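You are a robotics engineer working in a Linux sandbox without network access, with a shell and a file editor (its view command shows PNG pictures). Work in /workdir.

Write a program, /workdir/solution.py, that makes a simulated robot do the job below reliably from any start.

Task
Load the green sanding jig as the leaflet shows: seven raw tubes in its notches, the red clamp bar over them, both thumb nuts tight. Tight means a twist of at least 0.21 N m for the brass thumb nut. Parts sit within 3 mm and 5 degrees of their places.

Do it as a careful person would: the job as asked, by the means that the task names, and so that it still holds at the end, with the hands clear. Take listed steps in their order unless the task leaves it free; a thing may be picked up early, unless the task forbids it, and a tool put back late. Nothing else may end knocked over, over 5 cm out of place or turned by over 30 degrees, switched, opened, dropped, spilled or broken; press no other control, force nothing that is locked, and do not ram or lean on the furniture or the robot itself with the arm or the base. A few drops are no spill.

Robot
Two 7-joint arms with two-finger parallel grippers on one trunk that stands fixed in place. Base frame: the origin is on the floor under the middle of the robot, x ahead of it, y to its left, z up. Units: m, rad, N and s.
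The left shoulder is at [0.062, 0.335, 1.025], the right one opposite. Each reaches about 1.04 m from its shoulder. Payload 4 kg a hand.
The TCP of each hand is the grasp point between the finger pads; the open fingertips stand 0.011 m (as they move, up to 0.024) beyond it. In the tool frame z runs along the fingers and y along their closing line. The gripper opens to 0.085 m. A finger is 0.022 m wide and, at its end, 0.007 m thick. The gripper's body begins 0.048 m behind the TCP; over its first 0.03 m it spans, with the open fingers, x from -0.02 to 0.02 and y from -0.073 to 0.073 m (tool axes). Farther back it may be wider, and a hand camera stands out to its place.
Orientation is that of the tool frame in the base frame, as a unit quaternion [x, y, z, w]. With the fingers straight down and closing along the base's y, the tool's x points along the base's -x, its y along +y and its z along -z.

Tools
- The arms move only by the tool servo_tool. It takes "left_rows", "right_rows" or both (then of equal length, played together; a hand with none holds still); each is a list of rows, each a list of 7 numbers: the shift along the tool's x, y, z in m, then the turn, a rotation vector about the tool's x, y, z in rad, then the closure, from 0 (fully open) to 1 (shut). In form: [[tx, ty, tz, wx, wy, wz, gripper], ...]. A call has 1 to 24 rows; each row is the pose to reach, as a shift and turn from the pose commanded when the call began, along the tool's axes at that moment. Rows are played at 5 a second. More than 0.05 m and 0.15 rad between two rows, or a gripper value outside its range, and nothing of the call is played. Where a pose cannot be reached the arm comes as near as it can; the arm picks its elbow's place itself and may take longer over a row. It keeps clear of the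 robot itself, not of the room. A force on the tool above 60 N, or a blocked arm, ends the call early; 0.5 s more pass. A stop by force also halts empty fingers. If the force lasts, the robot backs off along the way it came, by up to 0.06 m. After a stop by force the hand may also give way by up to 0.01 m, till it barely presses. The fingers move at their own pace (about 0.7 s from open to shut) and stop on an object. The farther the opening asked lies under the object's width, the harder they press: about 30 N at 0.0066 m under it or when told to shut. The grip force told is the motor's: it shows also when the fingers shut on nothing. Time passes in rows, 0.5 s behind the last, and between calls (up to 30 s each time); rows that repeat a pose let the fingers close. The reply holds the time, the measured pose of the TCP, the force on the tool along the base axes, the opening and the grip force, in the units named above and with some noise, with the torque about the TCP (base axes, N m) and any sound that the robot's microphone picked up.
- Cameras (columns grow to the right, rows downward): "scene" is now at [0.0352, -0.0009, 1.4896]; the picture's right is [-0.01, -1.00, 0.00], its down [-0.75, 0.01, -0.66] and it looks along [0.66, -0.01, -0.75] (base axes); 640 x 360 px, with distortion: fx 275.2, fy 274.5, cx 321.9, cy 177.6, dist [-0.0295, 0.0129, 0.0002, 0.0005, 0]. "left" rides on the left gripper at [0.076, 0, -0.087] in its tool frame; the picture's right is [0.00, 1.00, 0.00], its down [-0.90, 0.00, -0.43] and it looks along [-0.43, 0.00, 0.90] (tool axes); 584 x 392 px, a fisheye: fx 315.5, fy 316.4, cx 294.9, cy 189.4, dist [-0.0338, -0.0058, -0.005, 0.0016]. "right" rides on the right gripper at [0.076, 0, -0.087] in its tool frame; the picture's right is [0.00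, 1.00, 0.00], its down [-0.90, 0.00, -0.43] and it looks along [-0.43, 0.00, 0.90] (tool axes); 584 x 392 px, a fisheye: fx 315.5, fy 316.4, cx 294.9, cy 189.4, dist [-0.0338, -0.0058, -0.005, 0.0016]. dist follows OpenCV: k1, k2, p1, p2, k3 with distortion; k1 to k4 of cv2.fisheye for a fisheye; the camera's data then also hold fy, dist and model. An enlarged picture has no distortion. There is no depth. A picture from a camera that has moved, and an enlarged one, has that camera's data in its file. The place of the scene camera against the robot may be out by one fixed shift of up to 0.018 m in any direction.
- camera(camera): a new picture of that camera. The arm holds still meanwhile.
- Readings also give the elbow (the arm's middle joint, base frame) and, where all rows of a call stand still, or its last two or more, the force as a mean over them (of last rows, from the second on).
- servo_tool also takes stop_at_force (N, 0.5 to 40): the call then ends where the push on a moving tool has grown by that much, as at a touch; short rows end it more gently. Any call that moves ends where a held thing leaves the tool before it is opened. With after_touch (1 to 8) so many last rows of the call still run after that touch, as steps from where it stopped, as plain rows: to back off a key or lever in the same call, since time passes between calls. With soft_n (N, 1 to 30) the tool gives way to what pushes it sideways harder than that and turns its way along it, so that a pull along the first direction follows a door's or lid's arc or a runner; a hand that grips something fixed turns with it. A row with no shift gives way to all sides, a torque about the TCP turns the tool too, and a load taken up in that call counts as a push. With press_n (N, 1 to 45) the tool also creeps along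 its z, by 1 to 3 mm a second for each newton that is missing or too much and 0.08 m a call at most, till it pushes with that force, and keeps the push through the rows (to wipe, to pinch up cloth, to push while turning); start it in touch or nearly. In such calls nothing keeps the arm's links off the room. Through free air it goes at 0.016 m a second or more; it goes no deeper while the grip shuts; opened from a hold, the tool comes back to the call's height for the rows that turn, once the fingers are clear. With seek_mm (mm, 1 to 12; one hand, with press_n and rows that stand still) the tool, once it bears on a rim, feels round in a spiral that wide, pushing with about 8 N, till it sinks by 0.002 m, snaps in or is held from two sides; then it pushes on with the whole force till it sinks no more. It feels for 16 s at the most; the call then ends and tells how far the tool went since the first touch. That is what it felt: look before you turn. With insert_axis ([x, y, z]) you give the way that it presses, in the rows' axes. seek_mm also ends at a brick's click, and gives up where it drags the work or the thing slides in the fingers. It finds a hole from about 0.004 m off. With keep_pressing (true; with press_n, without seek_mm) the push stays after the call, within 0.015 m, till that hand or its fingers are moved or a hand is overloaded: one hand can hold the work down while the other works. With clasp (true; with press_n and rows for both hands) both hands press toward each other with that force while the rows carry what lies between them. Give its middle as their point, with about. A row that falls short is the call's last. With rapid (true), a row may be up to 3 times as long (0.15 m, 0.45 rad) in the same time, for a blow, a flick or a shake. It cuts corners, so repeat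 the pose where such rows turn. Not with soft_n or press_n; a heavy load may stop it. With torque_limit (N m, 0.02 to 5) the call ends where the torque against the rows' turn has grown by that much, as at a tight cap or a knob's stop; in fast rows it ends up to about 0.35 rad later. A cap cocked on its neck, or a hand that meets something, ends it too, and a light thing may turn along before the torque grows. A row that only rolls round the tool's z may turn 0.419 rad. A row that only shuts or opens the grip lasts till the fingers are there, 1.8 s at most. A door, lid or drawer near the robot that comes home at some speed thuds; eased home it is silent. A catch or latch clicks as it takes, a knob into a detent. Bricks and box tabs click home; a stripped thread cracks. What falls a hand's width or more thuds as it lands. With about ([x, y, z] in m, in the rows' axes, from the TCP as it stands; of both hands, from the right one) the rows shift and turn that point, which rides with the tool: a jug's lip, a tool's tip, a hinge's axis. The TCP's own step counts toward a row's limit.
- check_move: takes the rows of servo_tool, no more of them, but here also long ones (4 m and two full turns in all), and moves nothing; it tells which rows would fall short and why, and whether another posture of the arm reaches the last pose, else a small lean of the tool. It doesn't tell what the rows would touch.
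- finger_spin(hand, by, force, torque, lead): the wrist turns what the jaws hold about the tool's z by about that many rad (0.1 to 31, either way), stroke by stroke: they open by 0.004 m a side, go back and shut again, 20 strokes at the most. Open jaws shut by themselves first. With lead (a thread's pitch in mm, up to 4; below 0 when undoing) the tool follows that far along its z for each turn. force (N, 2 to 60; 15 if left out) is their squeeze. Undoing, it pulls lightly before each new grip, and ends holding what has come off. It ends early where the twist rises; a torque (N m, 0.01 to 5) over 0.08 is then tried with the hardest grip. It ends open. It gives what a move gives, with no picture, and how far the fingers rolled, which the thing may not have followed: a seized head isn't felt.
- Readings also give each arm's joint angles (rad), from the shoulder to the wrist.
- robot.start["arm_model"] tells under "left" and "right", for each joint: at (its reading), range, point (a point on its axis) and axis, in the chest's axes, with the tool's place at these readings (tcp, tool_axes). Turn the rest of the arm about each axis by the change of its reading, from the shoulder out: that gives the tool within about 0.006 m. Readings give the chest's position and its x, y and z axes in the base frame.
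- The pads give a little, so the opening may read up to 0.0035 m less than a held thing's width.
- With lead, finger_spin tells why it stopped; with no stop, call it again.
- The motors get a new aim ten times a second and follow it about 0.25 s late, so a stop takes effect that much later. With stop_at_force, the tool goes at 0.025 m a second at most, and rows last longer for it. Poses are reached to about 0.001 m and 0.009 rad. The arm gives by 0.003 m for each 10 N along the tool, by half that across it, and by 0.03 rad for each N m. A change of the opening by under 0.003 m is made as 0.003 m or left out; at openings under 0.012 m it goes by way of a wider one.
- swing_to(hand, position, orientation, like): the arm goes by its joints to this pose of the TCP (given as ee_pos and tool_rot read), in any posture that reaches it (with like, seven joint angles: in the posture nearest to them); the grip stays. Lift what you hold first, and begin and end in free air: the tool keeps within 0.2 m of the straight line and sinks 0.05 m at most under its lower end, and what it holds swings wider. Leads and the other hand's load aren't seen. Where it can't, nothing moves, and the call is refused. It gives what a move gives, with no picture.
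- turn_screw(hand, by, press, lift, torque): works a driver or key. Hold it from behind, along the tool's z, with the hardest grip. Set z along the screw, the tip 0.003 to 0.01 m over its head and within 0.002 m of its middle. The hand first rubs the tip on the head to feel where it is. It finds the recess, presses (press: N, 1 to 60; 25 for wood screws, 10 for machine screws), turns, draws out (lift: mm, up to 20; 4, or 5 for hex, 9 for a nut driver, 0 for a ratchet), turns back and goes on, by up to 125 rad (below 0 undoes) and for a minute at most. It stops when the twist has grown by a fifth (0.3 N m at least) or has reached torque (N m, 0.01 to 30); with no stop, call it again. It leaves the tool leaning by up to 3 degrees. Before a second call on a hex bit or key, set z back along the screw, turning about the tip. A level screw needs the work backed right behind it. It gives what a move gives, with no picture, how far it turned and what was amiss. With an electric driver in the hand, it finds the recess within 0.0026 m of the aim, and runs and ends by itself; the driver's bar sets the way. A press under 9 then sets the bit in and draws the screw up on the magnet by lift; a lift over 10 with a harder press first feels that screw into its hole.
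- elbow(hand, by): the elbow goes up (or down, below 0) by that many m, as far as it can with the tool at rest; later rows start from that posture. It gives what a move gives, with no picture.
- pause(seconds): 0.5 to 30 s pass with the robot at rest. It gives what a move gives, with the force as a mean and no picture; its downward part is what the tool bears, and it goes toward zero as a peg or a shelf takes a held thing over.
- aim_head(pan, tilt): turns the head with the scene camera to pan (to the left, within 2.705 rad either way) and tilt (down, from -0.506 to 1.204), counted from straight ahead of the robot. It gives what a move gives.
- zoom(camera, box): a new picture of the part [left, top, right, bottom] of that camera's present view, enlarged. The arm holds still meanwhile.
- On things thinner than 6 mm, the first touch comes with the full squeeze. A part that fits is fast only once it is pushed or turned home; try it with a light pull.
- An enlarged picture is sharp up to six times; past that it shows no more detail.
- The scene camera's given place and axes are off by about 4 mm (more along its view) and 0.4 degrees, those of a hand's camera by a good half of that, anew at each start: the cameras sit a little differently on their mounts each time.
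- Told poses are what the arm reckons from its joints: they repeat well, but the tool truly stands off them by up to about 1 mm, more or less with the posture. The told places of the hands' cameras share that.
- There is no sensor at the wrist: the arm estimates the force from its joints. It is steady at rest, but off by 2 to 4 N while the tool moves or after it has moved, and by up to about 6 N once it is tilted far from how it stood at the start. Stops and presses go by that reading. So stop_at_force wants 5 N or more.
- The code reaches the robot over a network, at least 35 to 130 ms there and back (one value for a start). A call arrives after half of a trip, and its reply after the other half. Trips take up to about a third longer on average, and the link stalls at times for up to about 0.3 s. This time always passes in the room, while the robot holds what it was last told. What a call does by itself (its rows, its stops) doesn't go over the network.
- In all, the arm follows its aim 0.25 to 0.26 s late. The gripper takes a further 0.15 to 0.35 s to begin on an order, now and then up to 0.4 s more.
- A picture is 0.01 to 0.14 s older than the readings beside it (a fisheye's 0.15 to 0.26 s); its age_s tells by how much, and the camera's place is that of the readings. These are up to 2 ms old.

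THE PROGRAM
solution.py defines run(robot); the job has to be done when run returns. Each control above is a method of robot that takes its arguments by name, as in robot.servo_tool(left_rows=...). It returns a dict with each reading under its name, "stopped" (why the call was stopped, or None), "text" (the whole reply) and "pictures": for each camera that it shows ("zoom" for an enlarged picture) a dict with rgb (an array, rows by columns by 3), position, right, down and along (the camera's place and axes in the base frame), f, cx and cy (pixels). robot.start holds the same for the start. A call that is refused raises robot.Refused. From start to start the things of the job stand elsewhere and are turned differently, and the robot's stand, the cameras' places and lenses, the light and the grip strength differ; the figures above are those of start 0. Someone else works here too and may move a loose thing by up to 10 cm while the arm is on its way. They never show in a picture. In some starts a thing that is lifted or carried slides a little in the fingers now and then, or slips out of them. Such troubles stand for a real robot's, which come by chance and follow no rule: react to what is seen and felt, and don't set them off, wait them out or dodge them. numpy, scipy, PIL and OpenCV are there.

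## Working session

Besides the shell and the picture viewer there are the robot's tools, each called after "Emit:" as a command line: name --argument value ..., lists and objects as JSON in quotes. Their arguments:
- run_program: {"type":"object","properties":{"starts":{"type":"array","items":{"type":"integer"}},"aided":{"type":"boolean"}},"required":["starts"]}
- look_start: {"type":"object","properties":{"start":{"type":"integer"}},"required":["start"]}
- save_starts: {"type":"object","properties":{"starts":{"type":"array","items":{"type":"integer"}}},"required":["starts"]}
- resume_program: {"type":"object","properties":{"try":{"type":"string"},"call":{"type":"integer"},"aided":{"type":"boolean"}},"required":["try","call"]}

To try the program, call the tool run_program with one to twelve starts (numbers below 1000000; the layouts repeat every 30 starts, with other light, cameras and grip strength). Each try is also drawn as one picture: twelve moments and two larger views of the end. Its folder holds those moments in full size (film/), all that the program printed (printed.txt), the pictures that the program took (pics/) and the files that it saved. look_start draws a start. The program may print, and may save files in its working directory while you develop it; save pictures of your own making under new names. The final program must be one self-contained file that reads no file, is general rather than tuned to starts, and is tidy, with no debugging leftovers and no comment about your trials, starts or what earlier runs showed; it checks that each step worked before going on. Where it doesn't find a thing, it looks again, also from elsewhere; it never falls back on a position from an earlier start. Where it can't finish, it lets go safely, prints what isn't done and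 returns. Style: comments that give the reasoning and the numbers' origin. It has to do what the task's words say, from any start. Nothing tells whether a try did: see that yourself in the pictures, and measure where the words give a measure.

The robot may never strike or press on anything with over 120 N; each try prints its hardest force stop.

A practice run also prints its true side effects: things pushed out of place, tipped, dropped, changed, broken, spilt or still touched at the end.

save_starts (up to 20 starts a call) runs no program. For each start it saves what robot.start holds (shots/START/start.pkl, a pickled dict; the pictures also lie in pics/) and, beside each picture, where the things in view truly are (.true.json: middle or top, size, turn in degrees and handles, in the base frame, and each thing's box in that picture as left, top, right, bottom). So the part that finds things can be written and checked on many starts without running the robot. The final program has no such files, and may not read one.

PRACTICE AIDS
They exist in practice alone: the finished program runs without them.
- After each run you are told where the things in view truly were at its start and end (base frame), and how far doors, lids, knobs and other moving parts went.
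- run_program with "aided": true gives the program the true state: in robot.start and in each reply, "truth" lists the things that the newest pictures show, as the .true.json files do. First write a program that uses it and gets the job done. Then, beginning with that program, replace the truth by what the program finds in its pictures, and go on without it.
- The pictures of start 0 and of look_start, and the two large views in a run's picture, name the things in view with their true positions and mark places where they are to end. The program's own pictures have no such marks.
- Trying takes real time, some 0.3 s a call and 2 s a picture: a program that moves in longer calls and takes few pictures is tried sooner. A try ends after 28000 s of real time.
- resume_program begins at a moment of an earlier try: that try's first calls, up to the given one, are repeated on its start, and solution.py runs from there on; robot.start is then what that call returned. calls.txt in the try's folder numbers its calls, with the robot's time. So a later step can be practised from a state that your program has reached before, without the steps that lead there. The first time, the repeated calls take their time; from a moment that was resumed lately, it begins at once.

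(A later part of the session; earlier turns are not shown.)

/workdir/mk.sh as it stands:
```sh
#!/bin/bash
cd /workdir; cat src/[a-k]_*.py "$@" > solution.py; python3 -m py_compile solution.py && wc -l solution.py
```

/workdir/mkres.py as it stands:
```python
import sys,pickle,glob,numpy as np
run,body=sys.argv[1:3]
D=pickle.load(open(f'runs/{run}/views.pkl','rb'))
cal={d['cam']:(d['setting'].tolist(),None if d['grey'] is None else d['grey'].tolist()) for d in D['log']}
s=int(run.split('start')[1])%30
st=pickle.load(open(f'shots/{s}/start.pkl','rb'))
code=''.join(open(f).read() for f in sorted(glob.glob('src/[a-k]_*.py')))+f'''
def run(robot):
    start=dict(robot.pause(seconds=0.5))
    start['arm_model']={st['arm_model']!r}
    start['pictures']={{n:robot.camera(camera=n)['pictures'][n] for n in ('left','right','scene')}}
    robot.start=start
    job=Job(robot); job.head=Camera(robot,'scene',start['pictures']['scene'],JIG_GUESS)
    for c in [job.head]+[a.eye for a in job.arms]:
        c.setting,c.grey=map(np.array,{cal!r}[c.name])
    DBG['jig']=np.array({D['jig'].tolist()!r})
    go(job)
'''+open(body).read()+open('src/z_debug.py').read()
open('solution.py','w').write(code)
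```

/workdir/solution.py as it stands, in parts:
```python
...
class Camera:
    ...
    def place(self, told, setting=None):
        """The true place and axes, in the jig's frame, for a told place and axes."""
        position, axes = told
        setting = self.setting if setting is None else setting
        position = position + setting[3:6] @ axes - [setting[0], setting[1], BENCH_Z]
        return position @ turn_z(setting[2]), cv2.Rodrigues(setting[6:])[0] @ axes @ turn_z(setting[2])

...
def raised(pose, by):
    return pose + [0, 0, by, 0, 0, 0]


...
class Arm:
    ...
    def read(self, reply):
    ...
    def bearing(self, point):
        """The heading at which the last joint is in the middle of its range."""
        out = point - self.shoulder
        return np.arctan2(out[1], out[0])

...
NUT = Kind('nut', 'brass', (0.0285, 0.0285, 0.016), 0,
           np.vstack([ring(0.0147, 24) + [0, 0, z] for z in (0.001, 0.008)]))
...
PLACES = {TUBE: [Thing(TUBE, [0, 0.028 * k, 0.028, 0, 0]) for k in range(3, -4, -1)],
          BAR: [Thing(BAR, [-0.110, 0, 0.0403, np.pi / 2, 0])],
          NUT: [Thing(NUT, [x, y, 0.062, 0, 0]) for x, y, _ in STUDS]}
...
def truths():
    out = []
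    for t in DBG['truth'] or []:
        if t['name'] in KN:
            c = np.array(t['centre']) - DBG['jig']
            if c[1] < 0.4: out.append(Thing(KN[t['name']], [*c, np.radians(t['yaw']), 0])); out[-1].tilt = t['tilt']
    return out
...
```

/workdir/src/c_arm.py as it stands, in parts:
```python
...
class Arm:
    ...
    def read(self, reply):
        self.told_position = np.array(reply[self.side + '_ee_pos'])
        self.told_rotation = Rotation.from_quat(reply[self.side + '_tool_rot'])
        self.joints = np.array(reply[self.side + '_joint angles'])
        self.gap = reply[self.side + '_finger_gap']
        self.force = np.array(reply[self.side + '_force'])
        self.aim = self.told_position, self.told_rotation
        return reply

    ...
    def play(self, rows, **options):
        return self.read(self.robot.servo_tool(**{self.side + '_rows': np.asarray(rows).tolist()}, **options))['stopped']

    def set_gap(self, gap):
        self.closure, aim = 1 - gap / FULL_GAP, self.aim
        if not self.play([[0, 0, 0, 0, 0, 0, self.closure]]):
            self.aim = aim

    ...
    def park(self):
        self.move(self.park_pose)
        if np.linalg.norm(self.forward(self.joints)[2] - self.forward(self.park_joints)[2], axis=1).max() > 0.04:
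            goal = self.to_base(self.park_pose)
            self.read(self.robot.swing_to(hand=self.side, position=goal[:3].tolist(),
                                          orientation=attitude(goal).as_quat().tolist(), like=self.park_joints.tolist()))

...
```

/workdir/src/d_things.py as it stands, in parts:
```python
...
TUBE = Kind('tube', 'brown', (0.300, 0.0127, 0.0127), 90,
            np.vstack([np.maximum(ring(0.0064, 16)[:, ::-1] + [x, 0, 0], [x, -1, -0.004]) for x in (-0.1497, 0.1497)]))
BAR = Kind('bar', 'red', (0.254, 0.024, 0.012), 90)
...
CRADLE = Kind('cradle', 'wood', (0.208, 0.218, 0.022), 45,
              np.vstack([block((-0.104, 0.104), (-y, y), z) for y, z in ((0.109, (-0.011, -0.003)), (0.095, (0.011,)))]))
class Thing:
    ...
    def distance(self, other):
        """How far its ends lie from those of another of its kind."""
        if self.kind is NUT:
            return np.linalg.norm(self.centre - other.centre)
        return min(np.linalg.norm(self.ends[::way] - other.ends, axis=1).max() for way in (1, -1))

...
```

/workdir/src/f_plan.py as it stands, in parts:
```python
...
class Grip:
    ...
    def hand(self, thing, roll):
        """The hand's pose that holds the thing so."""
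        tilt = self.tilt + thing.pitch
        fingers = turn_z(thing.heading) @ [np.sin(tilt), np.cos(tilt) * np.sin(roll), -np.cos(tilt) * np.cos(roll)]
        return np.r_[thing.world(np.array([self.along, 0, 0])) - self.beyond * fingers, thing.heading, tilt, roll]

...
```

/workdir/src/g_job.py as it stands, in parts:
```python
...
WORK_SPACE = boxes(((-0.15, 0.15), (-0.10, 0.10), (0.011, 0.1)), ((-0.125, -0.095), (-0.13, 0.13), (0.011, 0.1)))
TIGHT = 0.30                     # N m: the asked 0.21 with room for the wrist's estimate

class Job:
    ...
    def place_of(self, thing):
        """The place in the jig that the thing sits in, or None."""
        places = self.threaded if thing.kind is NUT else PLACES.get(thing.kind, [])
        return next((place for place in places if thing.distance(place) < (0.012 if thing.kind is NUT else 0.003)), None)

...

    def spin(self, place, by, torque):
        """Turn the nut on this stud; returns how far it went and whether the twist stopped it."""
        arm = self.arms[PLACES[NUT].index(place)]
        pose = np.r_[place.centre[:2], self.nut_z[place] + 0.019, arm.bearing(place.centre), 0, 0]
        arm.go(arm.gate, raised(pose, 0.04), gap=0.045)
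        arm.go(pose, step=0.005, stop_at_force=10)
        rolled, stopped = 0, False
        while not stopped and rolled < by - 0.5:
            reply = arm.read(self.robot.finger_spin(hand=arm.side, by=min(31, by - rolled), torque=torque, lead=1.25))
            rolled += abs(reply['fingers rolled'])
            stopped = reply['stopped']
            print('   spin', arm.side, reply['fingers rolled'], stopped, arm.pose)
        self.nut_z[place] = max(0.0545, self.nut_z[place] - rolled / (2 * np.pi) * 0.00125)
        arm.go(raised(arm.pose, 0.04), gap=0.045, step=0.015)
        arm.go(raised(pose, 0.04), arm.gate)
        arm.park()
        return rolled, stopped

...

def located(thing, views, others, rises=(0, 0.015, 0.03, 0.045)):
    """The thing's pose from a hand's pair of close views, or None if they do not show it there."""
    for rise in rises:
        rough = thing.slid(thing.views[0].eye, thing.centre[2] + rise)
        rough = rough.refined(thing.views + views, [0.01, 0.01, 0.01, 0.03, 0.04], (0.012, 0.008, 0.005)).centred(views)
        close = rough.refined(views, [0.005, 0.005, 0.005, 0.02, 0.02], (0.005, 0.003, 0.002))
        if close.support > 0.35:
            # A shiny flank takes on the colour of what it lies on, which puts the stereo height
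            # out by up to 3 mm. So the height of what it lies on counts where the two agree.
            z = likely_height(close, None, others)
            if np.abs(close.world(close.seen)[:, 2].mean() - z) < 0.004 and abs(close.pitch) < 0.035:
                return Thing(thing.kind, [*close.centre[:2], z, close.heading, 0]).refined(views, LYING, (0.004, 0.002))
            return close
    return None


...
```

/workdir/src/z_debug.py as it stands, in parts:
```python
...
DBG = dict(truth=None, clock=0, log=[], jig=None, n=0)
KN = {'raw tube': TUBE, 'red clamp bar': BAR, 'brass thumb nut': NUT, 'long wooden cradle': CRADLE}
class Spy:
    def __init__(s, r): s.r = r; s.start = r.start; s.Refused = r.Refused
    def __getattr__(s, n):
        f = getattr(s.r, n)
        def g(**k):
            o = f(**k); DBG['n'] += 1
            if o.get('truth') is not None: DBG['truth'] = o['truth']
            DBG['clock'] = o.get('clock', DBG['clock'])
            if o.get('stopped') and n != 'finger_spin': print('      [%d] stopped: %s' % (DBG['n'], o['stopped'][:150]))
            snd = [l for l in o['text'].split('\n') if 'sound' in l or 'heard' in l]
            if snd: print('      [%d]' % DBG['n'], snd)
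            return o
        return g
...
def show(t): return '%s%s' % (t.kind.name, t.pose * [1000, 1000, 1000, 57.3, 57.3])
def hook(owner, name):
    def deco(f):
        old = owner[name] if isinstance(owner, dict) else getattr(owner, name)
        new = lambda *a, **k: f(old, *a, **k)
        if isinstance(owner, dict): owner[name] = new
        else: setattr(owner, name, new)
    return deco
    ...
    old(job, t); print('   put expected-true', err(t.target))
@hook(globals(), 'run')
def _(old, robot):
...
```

```bash
cd /workdir && cut -c1-200 runs/020_start0/printed.txt
```

```text
left h -0.2 Mz 0.02 F [-0.1, -1.0, -0.7] gap 0.044 0.1 yaw -79 -100 
['left_ee_pos', 'left_tool_rot', 'left_force', 'left_mean force', 'left_moment', 'left_finger_gap', 'left_grasp_force', 'left_joint angles', 'left_elbow', "left joints allow a turn about the tool's z 
left h -0.2 Mz 0.01 F [0.0, -1.0, -0.7] gap 0.044 0.0 yaw -79 -100 
left h -0.2 Mz -0.04 F [0.8, -1.9, -0.8] gap 0.0284 30.2 yaw -79 -100 
left h -0.4 Mz -0.01 F [0.7, -2.3, -0.7] gap 0.0284 29.9 yaw -79 -100 
left h -1.6 Mz 0.23 F [0.7, -2.5, -0.7] gap 0.0284 30.2 yaw -79 -100 
left h -3.6 Mz -0.01 F [1.2, -3.1, -0.3] gap 0.0284 30.0 yaw -79 -100 
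left h -5.3 Mz 0.07 F [0.1, -1.2, 0.4] gap 0.028 29.4 yaw -79 -100 
left h -6.9 Mz -0.04 F [1.8, -0.7, -0.4] gap 0.028 29.6 yaw -79 -100 
left h -8.5 Mz 0.21 F [-0.4, -1.3, 0.6] gap 0.0276 30.2 yaw -79 -100 
left h -10.1 Mz 0.32 F [0.0, -1.3, 0.7] gap 0.0276 30.1 yaw -79 -100 
left h -11.8 Mz -0.02 F [-0.5, -1.2, 1.0] gap 0.028 29.6 yaw -80 -100 
left h -13.5 Mz 0.32 F [-0.2, -2.3, 1.7] gap 0.028 30.1 yaw -81 -100 
left h -15.4 Mz -0.03 F [0.9, -1.5, 1.3] gap 0.028 29.6 yaw -82 -100 
left h -17.0 Mz 0.16 F [0.4, -3.1, 1.5] gap 0.028 29.6 yaw -83 -100 
left h -18.7 Mz 0.38 F [0.9, -5.0, 0.0] gap 0.0284 29.7 yaw -83 -100 
left h -20.7 Mz 0.25 F [0.2, -5.1, -0.8] gap 0.0284 30.1 yaw -84 -100 
left h -20.7 Mz -0.15 F [-0.2, -3.1, -1.8] gap 0.0452 0.1 yaw -84 -100 
left h -20.7 Mz -0.15 F [-0.1, -3.1, -1.9] gap 0.0452 0.0 yaw -84 -100 
right h 0.2 Mz -0.05 F [0.1, -0.5, 0.6] gap 0.0461 0.0 yaw -84 -100 
right h 0.2 Mz -0.05 F [0.0, -0.6, 0.6] gap 0.0461 0.0 yaw -84 -100 
right h 0.2 Mz -0.11 F [0.0, -0.1, 0.4] gap 0.0288 29.4 yaw -84 -100 
right h 0.2 Mz -0.23 F [0.4, -0.2, 0.4] gap 0.0288 29.6 yaw -84 -100 
      [33] stopped: stopped in row 2 (right hand): the torque grew by the amount asked; the commanded pose is now the measured one
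right h -0.1 Mz 0.0 F [-1.0, -0.4, 0.4] gap 0.0288 29.6 yaw -84 -100 stopped in row 2 (right hand): the torque grew by the amount asked; the commanded pose is 
right h -0.0 Mz -0.21 F [-1.0, -0.5, 0.6] gap 0.0288 29.8 yaw -84 -100 
      [35] stopped: stopped in row 2 (right hand): the torque grew by the amount asked; the commanded pose is now the measured one
right h -0.4 Mz -0.11 F [-0.4, -0.3, 0.2] gap 0.0288 30.0 yaw -84 -100 stopped in row 2 (right hand): the torque grew by the amount asked; the commanded pose is 
right h -0.3 Mz 0.09 F [-0.3, -0.1, 0.2] gap 0.0288 29.7 yaw -84 -100 
      [37] stopped: stopped in row 2 (right hand): the torque grew by the amount asked; the commanded pose is now the measured one
right h -0.7 Mz -0.21 F [-0.1, -1.1, -0.1] gap 0.0288 30.1 yaw -84 -100 stopped in row 2 (right hand): the torque grew by the amount asked; the commanded pose is 
right h -0.3 Mz -0.16 F [-0.2, -1.3, -0.2] gap 0.0288 29.9 yaw -84 -100 
      [39] stopped: stopped in row 2 (right hand): the torque grew by the amount asked; the commanded pose is now the measured one
right h -0.8 Mz -0.2 F [0.5, -0.6, -0.5] gap 0.0288 29.7 yaw -84 -100 stopped in row 2 (right hand): the torque grew by the amount asked; the commanded pose is 
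right h -0.4 Mz 0.16 F [0.1, -0.7, -0.5] gap 0.0288 30.0 yaw -84 -100 
right h -0.3 Mz 0.04 F [0.5, -0.6, -0.6] gap 0.0456 0.1 yaw -84 -100 
right h -0.3 Mz 0.04 F [0.4, -0.6, -0.6] gap 0.0456 0.1 yaw -84 -100 
end t 1018 real 116 ['tube[ -0. -84.  28.   0.   0.]', 'tube[ -1. -55.  28.   0.   0.]', 'tube[ -1. -28.  28.   0.   0.]', 'tube[ 1.  0. 28.  0.  0.]', 'tube[-0. 28. 28.  0.  0.]', 'tube[-0. 56. 28.  
```

```bash
cd /workdir
cat > tmp/e3.py <<'E'
def yaw():
    t = sorted([t for t in truths() if t.kind is NUT], key=lambda t: -t.centre[1])
    return ' '.join('%.0f' % np.degrees(u.heading) for u in t)
def go(job):
    for i in (0, 1):
        arm = job.arms[i]; place = PLACES[NUT][i]
        pose = np.r_[place.centre[:2], 0.0545 + 0.018, arm.bearing(place.centre) + 1.5, 0, 0]
        arm.go(arm.gate, raised(pose, 0.04), gap=0.045)
        arm.go(pose, step=0.005, stop_at_force=10)
        def series(name, rows, n):
            M = []
            for k in range(n):
                r = arm.read(job.robot.servo_tool(**{arm.side + '_rows': rows})); M.append(r[arm.side + '_moment'][2])
            print(arm.side, name, 'Mz %.3f sd %.3f' % (np.mean(M), np.std(M)), 'F', r[arm.side + '_force'], 'gap', r[arm.side + '_finger_gap'], r[arm.side + '_grasp_force'], 'yaw', yaw(), 'h %.2f' % (arm.pose[3] - pose[3]), 't', r['clock'])
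        c = arm.closure
        series('open still', [[0, 0, 0, 0, 0, 0, c]], 20)
        series('open roll', [[0, 0, 0, 0, 0, 0.02, c]], 20)
        series('shut', [[0, 0, 0, 0, 0, 0, 1]], 1)
        series('roll .02', [[0, 0, 0, 0, 0, 0.02, 1]], 20)
        series('roll .02', [[0, 0, 0, 0, 0, 0.02, 1]], 20)
        series('still', [[0, 0, 0, 0, 0, 0, 1]], 10)
        series('still', [[0, 0, 0, 0, 0, 0, 1]], 10)
        series('roll .1', [[0, 0, 0, 0, 0, 0.1, 1]], 20)
        series('open', [[0, 0, 0, 0, 0, 0, c]], 1)
        series('open still', [[0, 0, 0, 0, 0, 0, c]], 20)
        arm.go(raised(arm.pose, 0.04), gap=0.045, step=0.015); arm.go(raised(pose, 0.04)); arm.go(pose, step=0.005, stop_at_force=10)
        r = arm.read(job.robot.finger_spin(hand=arm.side, by=3, torque=1.0, force=60))
        print(r['text'][-400:])
        series('after spin', [[0, 0, 0, 0, 0, 0, c]], 1)
        arm.go(raised(arm.pose, 0.04), gap=0.045, step=0.015)
        arm.go(raised(pose, 0.04), arm.gate)
E
python3 mkres.py 018_start0 tmp/e3.py && python3 -m py_compile solution.py
```

```text
(no output)
```

Emit:
resume_program --try "019_start0" --call 332 --aided true

```text
start 0: the program ran to its end; ended at 1263 s after 313 calls; force stops 0; side effects: none; picture: runs/021_start0/film.png
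truly, at the start (base frame, m): raw tube middle [0.706, -0.374, 0.762], turned -2.0 degrees; raw tube middle [0.707, -0.343, 0.762], turned -2.0 degrees; raw tube middle [0.709, -0.312, 0.762], turned -2.0 degrees; raw tube middle [0.71, -0.281, 0.762], turned -2.0 degrees; raw tube middle [0.711, -0.25, 0.762], turned -2.0 degrees; raw tube middle [0.712, -0.219, 0.762], turned -2.0 degrees; raw tube middle [0.714, -0.188, 0.762], turned -2.0 degrees; red clamp bar middle [0.755, 0.157, 0.746], turned 2.0 degrees; brass thumb nut middle [0.584, 0.228, 0.748], turned -80.0 degrees; brass thumb nut middle [0.708, 0.257, 0.748], turned -104.0 degrees; long wooden cradle middle [0.71, -0.281, 0.751], turned -2.0 degrees
truly, at the end (base frame, m): raw tube middle [0.735, -0.106, 0.768], turned 0.0 degrees; raw tube middle [0.734, -0.077, 0.768], turned 0.0 degrees; raw tube middle [0.734, -0.05, 0.768], turned 0.0 degrees; raw tube middle [0.736, -0.022, 0.768], turned 0.0 degrees; raw tube middle [0.735, 0.006, 0.768], turned 0.0 degrees; raw tube middle [0.735, 0.034, 0.768], turned 0.0 degrees; raw tube middle [0.734, 0.062, 0.768], turned 0.0 degrees; red clamp bar middle [0.625, -0.022, 0.78], turned -90.0 degrees; brass thumb nut middle [0.625, 0.091, 0.794], turned -88.0 degrees; brass thumb nut middle [0.625, -0.135, 0.794], turned -105.0 degrees; long wooden cradle middle [0.71, -0.281, 0.751], turned -2.0 degrees
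yaw -87 -100 h -3.21 t 1056.7
left open still Mz 0.090 sd 0.004 F [-0.7, -0.9, -0.8] gap 0.0456 0.0 yaw -87 -100 h -3.21 t 1072.1
-0.6]
right_mean force: [-0.26, -1.17, -0.57]
right_moment: [0.24, -0.13, -0.01]
right_finger_gap: 0.0461
right_grasp_force: 0.1
right_joint angles: [0.337, 0.41, 0.044, 1.782, 0.014, 0.852, -0.305]
right_elbow: [0.22, -0.28, 1.4099]
chest position: [0.0001, 0.0001, 1.0248]
chest axes: [[1.0, 0.0, 0.0], [0.0, 1.0, 0.0], [0.0, 0.0, 1.0]]
head pan, tilt: [0.0, 0.838]
fingers rolled: 3.002
strokes: 2
left after spin Mz 0.040 sd 0.000 F [0.0, -0.2, 0.6] gap 0.0463 0.0 yaw -88 -100 h -3.00 t 1095.2
right open still Mz -0.050 sd 0.008 F [-0.7, -0.4, -0.3] gap 0.0461 0.0 yaw -88 -100 h -0.00 t 1130.1
right open roll Mz 0.026 sd 0.056 F [-0.6, 0.2, 0.2] gap 0.0461 0.0 yaw -88 -100 h -0.40 t 1145.5
right shut Mz 0.070 sd 0.000 F [-1.0, 0.3, 0.2] gap 0.0288 29.7 yaw -88 -100 h -0.40 t 1147.2
right roll .02 Mz 0.233 sd 0.132 F [0.2, -0.3, -3.0] gap 0.028 29.9 yaw -88 -102 h -0.79 t 1163.4
right roll .02 Mz 0.304 sd 0.133 F [-0.7, 0.4, -1.7] gap 0.0284 29.4 yaw -88 -104 h -1.20 t 1178.9
right still Mz -0.229 sd 0.106 F [0.3, 0.7, -2.4] gap 0.0284 30.0 yaw -88 -104 h -1.21 t 1186.6
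right still Mz -0.212 sd 0.128 F [-0.8, 0.6, -1.6] gap 0.028 29.7 yaw -88 -103 h -1.21 t 1194.3
right roll .1 Mz 0.248 sd 0.106 F [-1.3, -2.5, -3.3] gap 0.0288 29.4 yaw -88 -105 h -3.20 t 1210.1
right open Mz 0.040 sd 0.000 F [0.8, -0.9, 0.1] gap 0.0456 0.1 yaw -88 -105 h -3.20 t 1212.0
right open still Mz 0.043 sd 0.004 F [0.7, -0.8, 0.1] gap 0.0456 0.1 yaw -88 -105 h -3.20 t 1227.4
0.1]
right_mean force: [-0.3, -1.33, -0.23]
right_moment: [0.33, -0.04, -0.08]
right_finger_gap: 0.0433
right_grasp_force: 0.1
right_joint angles: [0.49, 0.913, 0.332, 1.227, -0.302, 1.045, -1.295]
right_elbow: [0.3569, -0.177, 1.28]
chest position: [0.0001, 0.0001, 1.0248]
chest axes: [[1.0, 0.0, 0.0], [0.0, 1.0, 0.0], [0.0, 0.0, 1.0]]
head pan, tilt: [0.0, 0.838]
fingers rolled: 3.002
strokes: 2
right after spin Mz -0.080 sd 0.000 F [-0.3, -0.8, -0.2] gap 0.0463 0.1 yaw -88 -105 h -3.00 t 1250.5
end t 1264 real 438 ['tube[ -0. -84.  28.   0.   0.]', 'tube[ -1. -55.  28.   0.   0.]', 'tube[ -1. -28.  28.   0.   0.]', 'tube[ 1.  0. 28.  0.  0.]', 'tube[-0. 28. 28.  0.  0.]', 'tube[-0. 56. 28.  0.  0.]', 'tube[-1. 84. 28.  0.  0.]', 'bar[-110.    0.   40.  -90.    0.]', 'nut[-110.  113.   54.  -88.    0.]', 'nut[-110. -113.   54. -105.    0.]', 'cradle[ -25. -259.   11.   -2.    0.]']
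```

```bash
cd /workdir && cut -c1-300 runs/021_start0/printed.txt
```

```text
left open still Mz 0.271 sd 0.005 F [-1.0, -1.8, -1.0] gap 0.044 0.0 yaw -79 -100 h -0.00 t 975.1
left open roll Mz 0.110 sd 0.109 F [-0.7, -0.1, -1.7] gap 0.044 0.1 yaw -79 -100 h -0.40 t 990.6
left shut Mz 0.140 sd 0.000 F [-1.7, 0.5, 0.2] gap 0.0288 29.5 yaw -79 -100 h -0.40 t 992.1
left roll .02 Mz 0.255 sd 0.113 F [0.8, -2.3, -0.5] gap 0.028 29.8 yaw -85 -100 h -0.79 t 1007.6
left roll .02 Mz 0.366 sd 0.067 F [-0.6, -1.0, -4.1] gap 0.028 29.8 yaw -86 -100 h -1.21 t 1023.8
left still Mz 0.047 sd 0.138 F [0.2, -1.3, -3.9] gap 0.028 30.1 yaw -86 -100 h -1.21 t 1031.4
left still Mz 0.145 sd 0.152 F [-0.4, -0.8, -3.6] gap 0.028 30.3 yaw -85 -100 h -1.21 t 1039.2
left roll .1 Mz 0.291 sd 0.135 F [0.1, 0.7, -3.2] gap 0.0288 29.9 yaw -87 -100 h -3.20 t 1054.8
left open Mz 0.090 sd 0.000 F [-0.6, -1.0, -0.8] gap 0.0456 0.1 yaw -87 -100 h -3.21 t 1056.7
left open still Mz 0.090 sd 0.004 F [-0.7, -0.9, -0.8] gap 0.0456 0.0 yaw -87 -100 h -3.21 t 1072.1
-0.6]
right_mean force: [-0.26, -1.17, -0.57]
right_moment: [0.24, -0.13, -0.01]
right_finger_gap: 0.0461
right_grasp_force: 0.1
right_joint angles: [0.337, 0.41, 0.044, 1.782, 0.014, 0.852, -0.305]
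right_elbow: [0.22, -0.28, 1.4099]
chest position: [0.0001, 0.0001, 1.0248]
chest axes: [[1.0, 0.0, 0.0], [0.0, 1.0, 0.0], [0.0, 0.0, 1.0]]
head pan, tilt: [0.0, 0.838]
fingers rolled: 3.002
strokes: 2
left after spin Mz 0.040 sd 0.000 F [0.0, -0.2, 0.6] gap 0.0463 0.0 yaw -88 -100 h -3.00 t 1095.2
right open still Mz -0.050 sd 0.008 F [-0.7, -0.4, -0.3] gap 0.0461 0.0 yaw -88 -100 h -0.00 t 1130.1
right open roll Mz 0.026 sd 0.056 F [-0.6, 0.2, 0.2] gap 0.0461 0.0 yaw -88 -100 h -0.40 t 1145.5
right shut Mz 0.070 sd 0.000 F [-1.0, 0.3, 0.2] gap 0.0288 29.7 yaw -88 -100 h -0.40 t 1147.2
right roll .02 Mz 0.233 sd 0.132 F [0.2, -0.3, -3.0] gap 0.028 29.9 yaw -88 -102 h -0.79 t 1163.4
right roll .02 Mz 0.304 sd 0.133 F [-0.7, 0.4, -1.7] gap 0.0284 29.4 yaw -88 -104 h -1.20 t 1178.9
right still Mz -0.229 sd 0.106 F [0.3, 0.7, -2.4] gap 0.0284 30.0 yaw -88 -104 h -1.21 t 1186.6
right still Mz -0.212 sd 0.128 F [-0.8, 0.6, -1.6] gap 0.028 29.7 yaw -88 -103 h -1.21 t 1194.3
right roll .1 Mz 0.248 sd 0.106 F [-1.3, -2.5, -3.3] gap 0.0288 29.4 yaw -88 -105 h -3.20 t 1210.1
right open Mz 0.040 sd 0.000 F [0.8, -0.9, 0.1] gap 0.0456 0.1 yaw -88 -105 h -3.20 t 1212.0
right open still Mz 0.043 sd 0.004 F [0.7, -0.8, 0.1] gap 0.0456 0.1 yaw -88 -105 h -3.20 t 1227.4
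0.1]
right_mean force: [-0.3, -1.33, -0.23]
right_moment: [0.33, -0.04, -0.08]
right_finger_gap: 0.0433
right_grasp_force: 0.1
right_joint angles: [0.49, 0.913, 0.332, 1.227, -0.302, 1.045, -1.295]
right_elbow: [0.3569, -0.177, 1.28]
chest position: [0.0001, 0.0001, 1.0248]
chest axes: [[1.0, 0.0, 0.0], [0.0, 1.0, 0.0], [0.0, 0.0, 1.0]]
head pan, tilt: [0.0, 0.838]
fingers rolled: 3.002
strokes: 2
right after spin Mz -0.080 sd 0.000 F [-0.3, -0.8, -0.2] gap 0.0463 0.1 yaw -88 -105 h -3.00 t 1250.5
end t 1264 real 438 ['tube[ -0. -84.  28.   0.   0.]', 'tube[ -1. -55.  28.   0.   0.]', 'tube[ -1. -28.  28.   0.   0.]', 'tube[ 1.  0. 28.  0.  0.]', 'tube[-0. 28. 28.  0.  0.]', 'tube[-0. 56. 28.  0.  0.]', 'tube[-1. 84. 28.  0.  0.]', 'bar[-110.    0.   40.  -90.    0.]', 'nut[-110.  113.   54. 
```

```bash
cd /workdir
python3 - <<'E'
p='src/g_job.py'; s=open(p).read()
a=s.index('    def spin('); b=s.index('def located(')
s=s[:a]+'''    def straddle(self, arm, place, z, turn=0):
        """Bring the open jaws down round the nut that stands at this height on a stud."""
        pose = np.r_[place.centre[:2], z + 0.018, arm.bearing(place.centre) + turn, 0, 0]
        arm.go(arm.gate, raised(pose, 0.04), gap=0.045)
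        arm.go(pose, step=0.005, stop_at_force=10)

    def leave(self, arm):
        arm.set_gap(0.045)
        arm.go(raised(arm.pose, 0.04), step=0.015)
        arm.go(arm.gate)

    def run_down(self, arm, place):
        """Spin a nut down by count until it is just short of the bar."""
        self.straddle(arm, place, place.centre[2])
        to_go = RUN_DOWN
        for _ in range(8):
            reply = arm.read(self.robot.finger_spin(hand=arm.side, by=min(31, to_go), torque=0.3, lead=1000 * LEAD))
            to_go -= abs(reply['fingers rolled'])
            if to_go < 0.3:
                break
        self.leave(arm)

    def stroke(self, arm, place):
        """Roll a nut on with the hardest grip; returns the twist with which it resisted."""
        self.straddle(arm, place, NUT_SEAT, 0.6)
        arm.set_gap(0)
        twists = []
        for _ in range(20):
            arm.play([[0, 0, 0, 0, 0, 0.06, 1]])
            twists.append(arm.twist)
        arm.set_gap(0.045)
        free = []
        for _ in range(4):
            arm.play([[0, 0, 0, 0, 0, 0.06, arm.closure]])
            free.append(arm.twist)
        self.leave(arm)
        self.detail = twists, free
        return np.mean(twists[4:]) - np.mean(free)

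    def tighten(self):
        pairs = list(zip(self.arms, PLACES[NUT]))
        for arm, place in pairs:
            self.run_down(arm, place)
        for _ in range(7):
            twists = [self.stroke(arm, place) for arm, place in pairs]
        for arm in self.arms:
            arm.park()


'''+s[b:]
s=s.replace("TIGHT = 0.30                     # N m: the asked 0.21 with room for the wrist's estimate","LEAD = 0.00125\nNUT_SEAT = 0.0545\nRUN_DOWN = 33")
s=s.replace('''        return next((place for place in places if thing.distance(place) < (0.012 if thing.kind is NUT else 0.003)), None)''',
'''        return next((place for place in places if thing.distance(place) < (0.012 if thing.kind is NUT else 0.004)), None)''')
open(p,'w').write(s)
p='src/c_arm.py'; s=open(p).read()
s=s.replace('''        self.aim = self.told_position, self.told_rotation
        return reply''','''        self.twist = reply[self.side + '_moment'][2]
        self.aim = self.told_position, self.told_rotation
        return reply''')
open(p,'w').write(s)
p='src/z_debug.py'; s=open(p).read()
s=s.replace('''class Spy:''','''LOG = open('log.txt', 'w')
_print = print
def print(*a):
    _print(*a, file=LOG, flush=True)
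    if not str(a[0]).startswith((' ', '[', 'jig', 'end')): _print(*a)
def watch(o):
    """Report things that move while not held, and slides in the hand."""
    if DBG['jig'] is None or 'left_ee_pos' not in o: return
    T = truths(); old = DBG.get('last')
    hands = {s: (np.array(o[s + '_ee_pos']) - DBG['jig'], Rotation.from_quat(o[s + '_tool_rot']), o[s + '_grasp_force'] > 10 and o[s + '_finger_gap'] > 0.005) for s in ('left', 'right')}
    held = None
    for s, (p, R, grip) in hands.items():
        if grip and T:
            t = min([t for t in T if t.kind is not CRADLE], key=lambda t: np.linalg.norm(np.maximum(np.abs((p + R.apply([0, 0, 0.02]) - t.centre) @ t.axes) - t.kind.half, 0)))
            held = t; rel = np.r_[R.inv().apply(t.centre - p) * 1000, t.tilt]
            was = DBG.get('rel')
            if was is not None and (np.abs(rel - was) > [1.9, 1.9, 1.9, 1.9]).any():
                print('      [%d] SLIDE %s %s -> %s z %.0f' % (DBG['n'], t.kind.name, was, rel, p[2] * 1000))
            DBG['rel'] = rel
    if held is None: DBG['rel'] = None
    if old and held is None and not old[2]:
        for t in T:
            c = [u for u in old[0] if u.kind is t.kind]
            if c and len(c) == len([u for u in T if u.kind is t.kind]) and min(t.distance(u) for u in c) > 0.003:
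                u = max(c, key=lambda u: min(u.distance(v) for v in T if v.kind is t.kind))
                near = lambda H: min(np.linalg.norm(h[0] - u.centre) for h in H.values()) * 1000
                print('      [%d] MOVED %s -> %s hand %.0f -> %.0f' % (DBG['n'], show(u), show(t), near(old[1]), near(hands)))
    DBG['last'] = T, hands, held
class Spy:''')
s=s.replace("            DBG['clock'] = o.get('clock', DBG['clock'])\n","            DBG['clock'] = o.get('clock', DBG['clock'])\n            watch(o)\n            if n == 'finger_spin': print('      [%d] spin' % DBG['n'], o['fingers rolled'], o['stopped'])\n")
s=s.replace("o['stopped'][:150]","o['stopped'][:75]")
s=s.replace('''@hook(globals(), 'run')''','''@hook(Job, 'stroke')
def _(old, job, arm, place):
    r = old(job, arm, place)
    print('   [%d] stroke %s %.2f free %s first %.2f last %.2f' % (DBG['n'], arm.side, r, job.detail[1], np.mean(job.detail[0][:10]), np.mean(job.detail[0][10:])), ' '.join('%s z%.0f y%.0f' % (t.kind.name, t.centre[2] * 1000, np.degrees(t.heading)) for t in sorted(truths(), key=lambda t: -t.centre[1]) if t.kind in (NUT, BAR)))
    return r
@hook(globals(), 'run')''')
open(p,'w').write(s)
E
cat > tmp/offs.py <<'E'
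OFFS = [-2.5, -3.5, -5, 2.5, 3.5, 5, -8]
@hook(Job, 'put')
def _(old, job, t):
    if t.grip.kind is TUBE and t.target.centre[2] > 0.025:
        k = int(round(3 - t.target.centre[1] / 0.028)); t.put = t.put + [OFFS[k] / 1000, 0, 0, 0, 0, 0]
        print('   offset', OFFS[k]); OFFS[k] = 0
    old(job, t)
E
./mk.sh src/z_debug.py tmp/offs.py
```

```text
1218 solution.py
```

Emit:
run_program --starts '[2,3]' --aided true

```text
start 2: the program ran to its end; ended at 1241 s after 703 calls; force stops 0; side effects: none; picture: runs/022_start2/film.png
truly, at the start (base frame, m): raw tube middle [0.618, -0.334, 0.762], turned 0.0 degrees; raw tube middle [0.618, -0.303, 0.762], turned 0.0 degrees; raw tube middle [0.618, -0.272, 0.762], turned 0.0 degrees; raw tube middle [0.618, -0.241, 0.762], turned 0.0 degrees; raw tube middle [0.618, -0.21, 0.762], turned 0.0 degrees; raw tube middle [0.618, -0.179, 0.762], turned 0.0 degrees; raw tube middle [0.618, -0.148, 0.762], turned 0.0 degrees; red clamp bar middle [0.674, 0.223, 0.746], turned -7.0 degrees; brass thumb nut middle [0.804, 0.304, 0.748], turned 6.0 degrees; brass thumb nut middle [0.712, 0.298, 0.748], turned 115.0 degrees; long wooden cradle middle [0.618, -0.241, 0.751], turned 0.0 degrees; leaflet middle [0.919, 0.028, 0.885], turned -90.0 degrees
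truly, at the end (base frame, m): raw tube middle [0.685, -0.056, 0.768], turned 0.0 degrees; raw tube middle [0.686, -0.028, 0.768], turned 0.0 degrees; raw tube middle [0.686, 0.0, 0.768], turned 0.0 degrees; raw tube middle [0.686, 0.028, 0.768], turned 0.0 degrees; raw tube middle [0.685, 0.056, 0.768], turned 0.0 degrees; raw tube middle [0.684, 0.084, 0.768], turned 0.0 degrees; raw tube middle [0.684, 0.113, 0.768], turned 0.0 degrees; red clamp bar middle [0.576, 0.029, 0.78], turned -90.0 degrees; brass thumb nut middle [0.575, -0.085, 0.794], turned 3.0 degrees; brass thumb nut middle [0.575, 0.141, 0.794], turned 84.0 degrees; long wooden cradle middle [0.618, -0.241, 0.751], turned 0.0 degrees
tube: it does not go down into its place; looking again
tube: it does not go down into its place; looking again

start 3: the program ran to its end; ended at 1295 s after 721 calls; force stops 0; side effects: none; picture: runs/022_start3/film.png
truly, at the start (base frame, m): raw tube middle [0.66, -0.375, 0.762], turned -3.0 degrees; raw tube middle [0.662, -0.344, 0.762], turned -3.0 degrees; raw tube middle [0.664, -0.313, 0.762], turned -3.0 degrees; raw tube middle [0.665, -0.282, 0.762], turned -3.0 degrees; raw tube middle [0.667, -0.251, 0.762], turned -3.0 degrees; raw tube middle [0.669, -0.22, 0.762], turned -3.0 degrees; raw tube middle [0.73, 0.053, 0.757], turned -106.0 degrees; red clamp bar middle [0.676, 0.169, 0.746], turned -1.0 degrees; brass thumb nut middle [0.608, 0.25, 0.748], turned 18.0 degrees; brass thumb nut middle [0.772, 0.242, 0.748], turned -157.0 degrees; long wooden cradle middle [0.665, -0.282, 0.751], turned -3.0 degrees
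truly, at the end (base frame, m): raw tube middle [0.686, -0.106, 0.768], turned 0.0 degrees; raw tube middle [0.684, -0.077, 0.768], turned 0.0 degrees; raw tube middle [0.686, -0.05, 0.768], turned 0.0 degrees; raw tube middle [0.686, -0.022, 0.768], turned 0.0 degrees; raw tube middle [0.686, 0.006, 0.768], turned 0.0 degrees; raw tube middle [0.684, 0.034, 0.768], turned 0.0 degrees; raw tube middle [0.684, 0.063, 0.768], turned 0.0 degrees; red clamp bar middle [0.575, -0.022, 0.78], turned -90.0 degrees; brass thumb nut middle [0.575, 0.091, 0.794], turned -9.0 degrees; brass thumb nut middle [0.575, -0.135, 0.794], turned 178.0 degrees; long wooden cradle middle [0.665, -0.282, 0.751], turned -3.0 degrees
tube: it does not go down into its place; looking again
```

```bash
cd /workdir && cat > lg.sh <<'E'
#!/bin/bash
# compact view of a run's log
sed -e 's/stopped: stopped in row/stop/; s/ (\(left\|right\) hand): the force on the.*//; s/  */ /g; s/\[ /[/g; s/expected-true/e/' "$@" | cut -c1-190
E
chmod +x lg.sh; ./lg.sh runs/022_start2/log.txt | grep -v "located\|carried"; echo; ./lg.sh runs/022_start3/log.txt | grep "offset\|put\|MOVED\|SLIDE\|stroke\|looking\|spin"
```

```text
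jig [685. 28. 740.] [-0.1 -6.7 2.4] [1.6 -0.2 0.8] [-0.2 -0.3 0. ] t 63
[41] t 63 survey ctttttttbnn seated [] moved []
 [46] right along 0 tilt 0.30 beyond 17.5 open 19 h -0 roll 0.0 -> tube[0. 84. 28. 0. 0.] roll 0.0 via 0
 offset -2.5
 [52] stop 10
 put e [1. 0. -0.] h0 t0
[58] t 95 survey ctttttttbnn seated [1.2] moved ['tube[-1. 84. 28. 0. 0.]']
 [63] right along 0 tilt 0.30 beyond 17.5 open 19 h -0 roll 0.0 -> tube[0. 56. 28. 0. 0.] roll 0.0 via 0
 offset -3.5
 [69] stop 11
 put e [1. -0. -0.] h0 t0
[75] t 128 survey ctttttttbnn seated [1.6 1.5] moved ['tube[-1. 56. 28. 0. 0.]']
 [80] right along 0 tilt 0.15 beyond 17.5 open 19 h 0 roll 0.0 -> tube[0. 28. 28. -0. 0.] roll 0.0 via 0
 offset -5
 [86] SLIDE tube [0.1 -0.4 16.8 0. ] -> [-0.3 0.1 17. 2. ] z 49
 [86] stop 9
 put e [6. 1. -4.] h0 t2
[92] t 159 survey ctttttttbnn seated [2.7 1.5] moved ['tube[-6. 27. 32. 0. 0.]']
 [97] left along -40 tilt 0.00 beyond 17.5 open 18 h 0 roll 0.0 -> tube[0. 28. 28. -0. 0.] roll 0.0 via 0
 offset 0
 put e [0. 0. -0.] h-0 t0
[109] t 188 survey ctttttttbnn seated [2.7 1.4 1.4] moved ['tube[0. 28. 28. 0. 0.]']
 [114] right along 0 tilt 0.15 beyond 17.5 open 19 h 0 roll 0.0 -> tube[0. 0. 28. -0. 0.] roll 0.0 via 0
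 offset 2.5
 put e [-1. 0. -0.] h0 t0
[126] t 221 survey ctttttttbnn seated [1.7 1.7 1.6 1.4] moved ['tube[1. 0. 28. 0. 0.]']
 [131] right along 0 tilt 0.15 beyond 17.5 open 19 h -0 roll 0.0 -> tube[0. -28. 28. -0. 0.] roll 0.0 via 0
 offset 3.5
 [137] stop 9
 put e [-1. 0. -0.] h-0 t0
[143] t 252 survey ctttttttbnn seated [1.7 2. 1.9 1.7 1.9] moved ['tube[1. -28. 28. 0. 0.]']
 [148] right along 0 tilt 0.00 beyond 17.5 open 19 h 0 roll 0.0 -> tube[0. -56. 28. 0. 0.] roll 0.0 via 0
 offset 5
 [154] SLIDE tube [0.1 -0.6 17.5 0. ] -> [-0.1 0.1 17.6 2. ] z 50
 [154] stop 10
tube: it does not go down into its place; looking again
 [155] stop 3
[161] t 286 survey ctttttttbnn seated [1.7 2.1 2.4 1.9 2.6 1.8] moved ['tube[1. -56. 28. 0. 0.]']
 [166] right along 0 tilt 0.00 beyond 17.5 open 31 h 0 roll 0.0 -> tube[0. -84. 28. 0. 0.] roll 0.0 via 0
 offset -8
 [172] SLIDE tube [-0.2 -0.5 17.4 0. ] -> [-0.8 -0.3 17.9 2. ] z 50
 [172] stop 9
tube: it does not go down into its place; looking again
 [173] stop 3
[179] t 319 survey ctttttttbnn seated [1.9 1.7 1.8 2.2 2.6 1.6] moved ['tube[-9. -84. 32. 0. 0.]']
 [184] right along 0 tilt 0.00 beyond 21.5 open 19 h -1 roll 0.2 -> tube[0. -84. 28. 0. 0.] roll 0.0 via 0
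 [188] SLIDE tube [0.6 0.1 15.8 2. ] -> [0.2 -0.2 16.1 15. ] z 104
 offset 0
 put e [0. 0. -0.] h0 t22
[196] t 350 survey ctttttttbnn seated [2.3 1.6 2.2 1.6 1.9 2.7 1.5] moved ['tube[0. -84. 28. 0. 0.]']
 [201] left along 0 tilt 0.00 beyond 19.5 open 42 h -7 roll 0.0 -> bar[-110. 0. 40.3 -90. -0. ] roll 0.0 via 0
 put e [-1. -1. 0.3] h0 t0
[215] t 388 survey ctttttttbnn seated [1.9 1.9 1.6 1.5 2.4 1.6 1.4 0.7] moved ['bar[-109. 1. 40. -90. 0.]']
 [220] left along 0 tilt 0.00 beyond 17.5 open 46 h 0 roll 0.0 -> nut[-110. 113. 62. -22.5 0. ] roll 0.0 via 0
 [226] stop 14
 put e [0. 0. -0.] h0 t0
[232] t 418 survey ctttttttbnn seated [1.9 1.9 1.7 1. 2.2 1.6 1.3 1.2 1.5] moved ['nut[-110. 113. 62. 92. 0.]']
 [237] left along 0 tilt 0.15 beyond 19.5 open 46 h 0 roll 0.0 -> nut[-110. -113. 62. -45. 0.] roll 0.0 via 0
 put e [0. 0. -0.] h0 t0
[250] t 453 survey ctttttttbnn seated [1.8 1.6 2.2 1.5 1.2 1.6 1.2 0.7 1.5 1.5] moved ['nut[-110. -113. 62. -37. 0.]']
 [253] MOVED nut[-110. 113. 62. 92. 0.] -> nut[-110. 113. 59. -110. 0.] hand 18 -> 14
 [253] spin 16.057 None
 [254] MOVED nut[-110. 113. 59. -110. 0.] -> nut[-110. 113. 56. -104. 0.] hand 17 -> 15
 [254] spin 12.392 None
 [255] spin 4.555 None
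 [262] MOVED nut[-110. -113. 62. -37. 0.] -> nut[-110. -113. 59. 133. 0.] hand 18 -> 16
 [262] spin 15.882 None
 [263] MOVED nut[-110. -113. 59. 133. 0.] -> nut[-110. -113. 56. 133. 0.] hand 19 -> 17
 [263] spin 12.566 None
 [264] spin 4.555 None
 [298] stroke left -0.01 free [0.03, 0.05, 0.06, 0.09] first 0.11 last 0.01 nut z55 y-73 bar z40 y-90 nut z55 y-129
 [329] stroke right -0.01 free [0.14, 0.11, 0.04, 0.18] first 0.10 last 0.14 nut z55 y-73 bar z40 y-90 nut z55 y163
 [360] stroke left 0.09 free [0.13, 0.04, 0.01, -0.08] first 0.07 last 0.14 nut z55 y-141 bar z40 y-90 nut z55 y163
 [391] stroke right 0.10 free [-0.04, -0.1, 0.17, 0.08] first 0.14 last 0.11 nut z55 y-141 bar z40 y-90 nut z55 y94
 [422] stroke left 0.07 free [0.18, 0.06, 0.07, 0.06] first 0.09 last 0.17 nut z55 y150 bar z40 y-90 nut z55 y94
 [453] stroke right -0.04 free [0.12, 0.15, 0.05, 0.23] first 0.11 last 0.08 nut z55 y150 bar z40 y-90 nut z54 y25
 [484] stroke left 0.18 free [0.22, 0.25, 0.23, 0.1] first 0.14 last 0.51 nut z54 y88 bar z40 y-90 nut z54 y25
 [515] stroke right 0.30 free [0.13, 0.12, 0.16, 0.12] first 0.41 last 0.45 nut z54 y88 bar z40 y-90 nut z54 y8
 [546] stroke left 0.39 free [-0.01, -0.04, -0.04, -0.05] first 0.45 last 0.35 nut z54 y86 bar z40 y-90 nut z54 y8
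 [577] stroke right 0.29 free [-0.04, 0.03, 0.05, 0.16] first 0.27 last 0.39 nut z54 y87 bar z40 y-90 nut z54 y6
 [608] stroke left 0.36 free [0.06, 0.09, 0.07, 0.05] first 0.39 last 0.47 nut z54 y85 bar z40 y-90 nut z54 y6
 [639] stroke right 0.36 free [0.05, 0.01, 0.01, 0.16] first 0.43 last 0.43 nut z54 y85 bar z40 y-90 nut z54 y4
 [670] stroke left 0.43 free [0.07, -0.02, 0.09, 0.13] first 0.38 last 0.59 nut z54 y84 bar z40 y-90 nut z54 y4
 [701] stroke right 0.31 free [-0.05, 0.06, 0.11, 0.06] first 0.42 last 0.32 nut z54 y84 bar z40 y-90 nut z54 y3
end t 1241 real 1124 ['tube[0. -84. 28. 0. 0.]', 'tube[1. -56. 28. 0. 0.]', 'tube[1. -28. 28. 0. 0.]', 'tube[1. 0. 28. 0. 0.]', 'tube[0. 28. 28. 0. 0.]', 'tube[-1. 56. 28. 0. 0.]', 'tube[-1.

 [51] SLIDE tube [-1.1 0.1 20.4 0. ] -> [-1.2 0.5 19.8 3. ] z 104
 [52] SLIDE tube [-1.2 0.5 19.8 3. ] -> [-0.9 0.1 19.4 7. ] z 104
 offset -2.5
 put e [1. 0. -0.] h-0 t0
 offset -3.5
 put e [1. -0. -0.] h0 t0
 offset -5
tube: it does not go down into its place; looking again
 [104] SLIDE tube [21.1 0.9 20.7 2. ] -> [20.4 0.5 20.3 0. ] z 100
 offset 0
 put e [-1. -0. -0.] h0 t0
 offset 2.5
 put e [-1. -0. -0.] h0 t0
 offset 3.5
 [140] SLIDE tube [-0.4 1. 17.3 0. ] -> [-0.6 0.8 17.7 2. ] z 49
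 put e [-1. 0. -0.] h0 t0
 offset 5
 [157] SLIDE tube [-0.2 0.4 16.9 0. ] -> [0.4 0.6 17.4 2. ] z 49
 put e [-7. -0. -4.] h0 t2
 [172] SLIDE tube [-0.1 0.4 21.3 2. ] -> [-0.1 0.3 20.7 0. ] z 103
 offset 0
 put e [1. -0. -0.] h0 t0
 offset -8
 [191] SLIDE tube [0.3 0.6 17.3 0. ] -> [-0.6 0.5 17.3 2. ] z 49
 put e [9. -0. -4.] h0 t2
 [206] SLIDE tube [0.2 0.4 15.1 2. ] -> [0.7 0.4 14.8 14. ] z 102
 offset 0
 put e [-1. -0. -0.] h0 t22
 put e [0. -0. 0.3] h-0 t0
 put e [0. 0. -0.] h0 t0
 put e [0. 0. -0.] h0 t0
 [271] MOVED nut[-110. 113. 62. -5. 0.] -> nut[-110. 113. 59. 162. 0.] hand 18 -> 14
 [271] spin 15.882 None
 [272] MOVED nut[-110. 113. 59. 162. 0.] -> nut[-110. 113. 56. -19. 0.] hand 17 -> 14
 [272] spin 15.708 None
 [273] spin 1.414 None
 [280] MOVED nut[-110. -113. 62. 136. 0.] -> nut[-110. -113. 59. -56. 0.] hand 19 -> 16
 [280] spin 15.882 None
 [281] MOVED nut[-110. -113. 59. -56. 0.] -> nut[-110. -113. 56. -60. 0.] hand 19 -> 16
 [281] spin 12.566 None
 [282] spin 4.555 None
 [316] stroke left 0.04 free [-0.16, -0.22, -0.22, -0.25] first -0.16 last -0.17 nut z55 y-167 bar z40 y-90 nut z55 y36
 [347] stroke right 0.07 free [0.05, 0.08, -0.05, -0.17] first 0.08 last 0.03 nut z55 y-167 bar z40 y-90 nut z55 y-32
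 [378] stroke left 0.04 free [-0.26, -0.17, -0.12, -0.15] first -0.12 last -0.14 nut z55 y124 bar z40 y-90 nut z55 y-32
 [409] stroke right 0.06 free [-0.12, -0.09, -0.04, -0.01] first -0.00 last 0.01 nut z55 y124 bar z40 y-90 nut z55 y-100
 [440] stroke left 0.08 free [-0.26, -0.18, -0.12, -0.15] first -0.13 last -0.09 nut z55 y56 bar z40 y-90 nut z55 y-100
 [471] stroke right 0.07 free [0.0, 0.12, 0.08, -0.04] first 0.16 last 0.08 nut z55 y56 bar z41 y-90 nut z54 y-169
 [502] stroke left 0.12 free [-0.15, -0.1, -0.21, -0.15] first -0.15 last 0.04 nut z54 y-5 bar z40 y-90 nut z54 y-169
 [533] stroke right 0.28 free [-0.09, -0.04, -0.01, 0.05] first 0.33 last 0.29 nut z54 y-5 bar z40 y-90 nut z54 y-179
 [564] stroke left 0.25 free [-0.23, -0.24, -0.2, -0.09] first 0.07 last 0.10 nut z54 y-6 bar z40 y-90 nut z54 y-179
 [595] stroke right 0.16 free [0.07, -0.01, -0.03, 0.02] first 0.21 last 0.16 nut z54 y-6 bar z40 y-90 nut z54 y179
 [626] stroke left 0.23 free [-0.17, -0.17, -0.11, -0.21] first 0.05 last 0.08 nut z54 y-8 bar z40 y-90 nut z54 y180
 [657] stroke right 0.35 free [0.08, -0.11, -0.13, -0.14] first 0.34 last 0.23 nut z54 y-8 bar z40 y-90 nut z54 y178
 [688] stroke left 0.25 free [-0.16, -0.18, -0.1, -0.21] first 0.13 last 0.10 nut z54 y-9 bar z40 y-90 nut z54 y178
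 [719] stroke right 0.33 free [0.15, -0.02, -0.13, -0.09] first 0.33 last 0.28 nut z54 y-9 bar z40 y-90 nut z54 y178
```

```bash
cd /workdir
./lg.sh runs/022_start3/log.txt | sed -n 2,9p
cat > tmp/notight.py <<'E'
Job.tighten = lambda job: None
E
./mk.sh src/z_debug.py tmp/notight.py
```

```text
[41] t 62 survey ctttttttbnn seated [] moved []
 located tube[45.9 75.3 16.4 73.7 0. ] err [0.9 0.3 -0.6] h-5 t0 -> ('[-0.1 -0.9 -0.7] h1 t0', 'sup 0.87', 'p0')
 [47] left along 0 tilt 0.00 beyond 21.5 open 31 h -106 roll 0.1 -> tube[0. 84. 28. -0. 0.] roll 0.0 via 0
 [51] SLIDE tube [-1.1 0.1 20.4 0. ] -> [-1.2 0.5 19.8 3. ] z 104
 [52] SLIDE tube [-1.2 0.5 19.8 3. ] -> [-0.9 0.1 19.4 7. ] z 104
 [52] carried gap 12.5 e [1. 0. -2.3] h-0 t7
 offset -2.5
 put e [1. 0. -0.] h-0 t0
1212 solution.py
```

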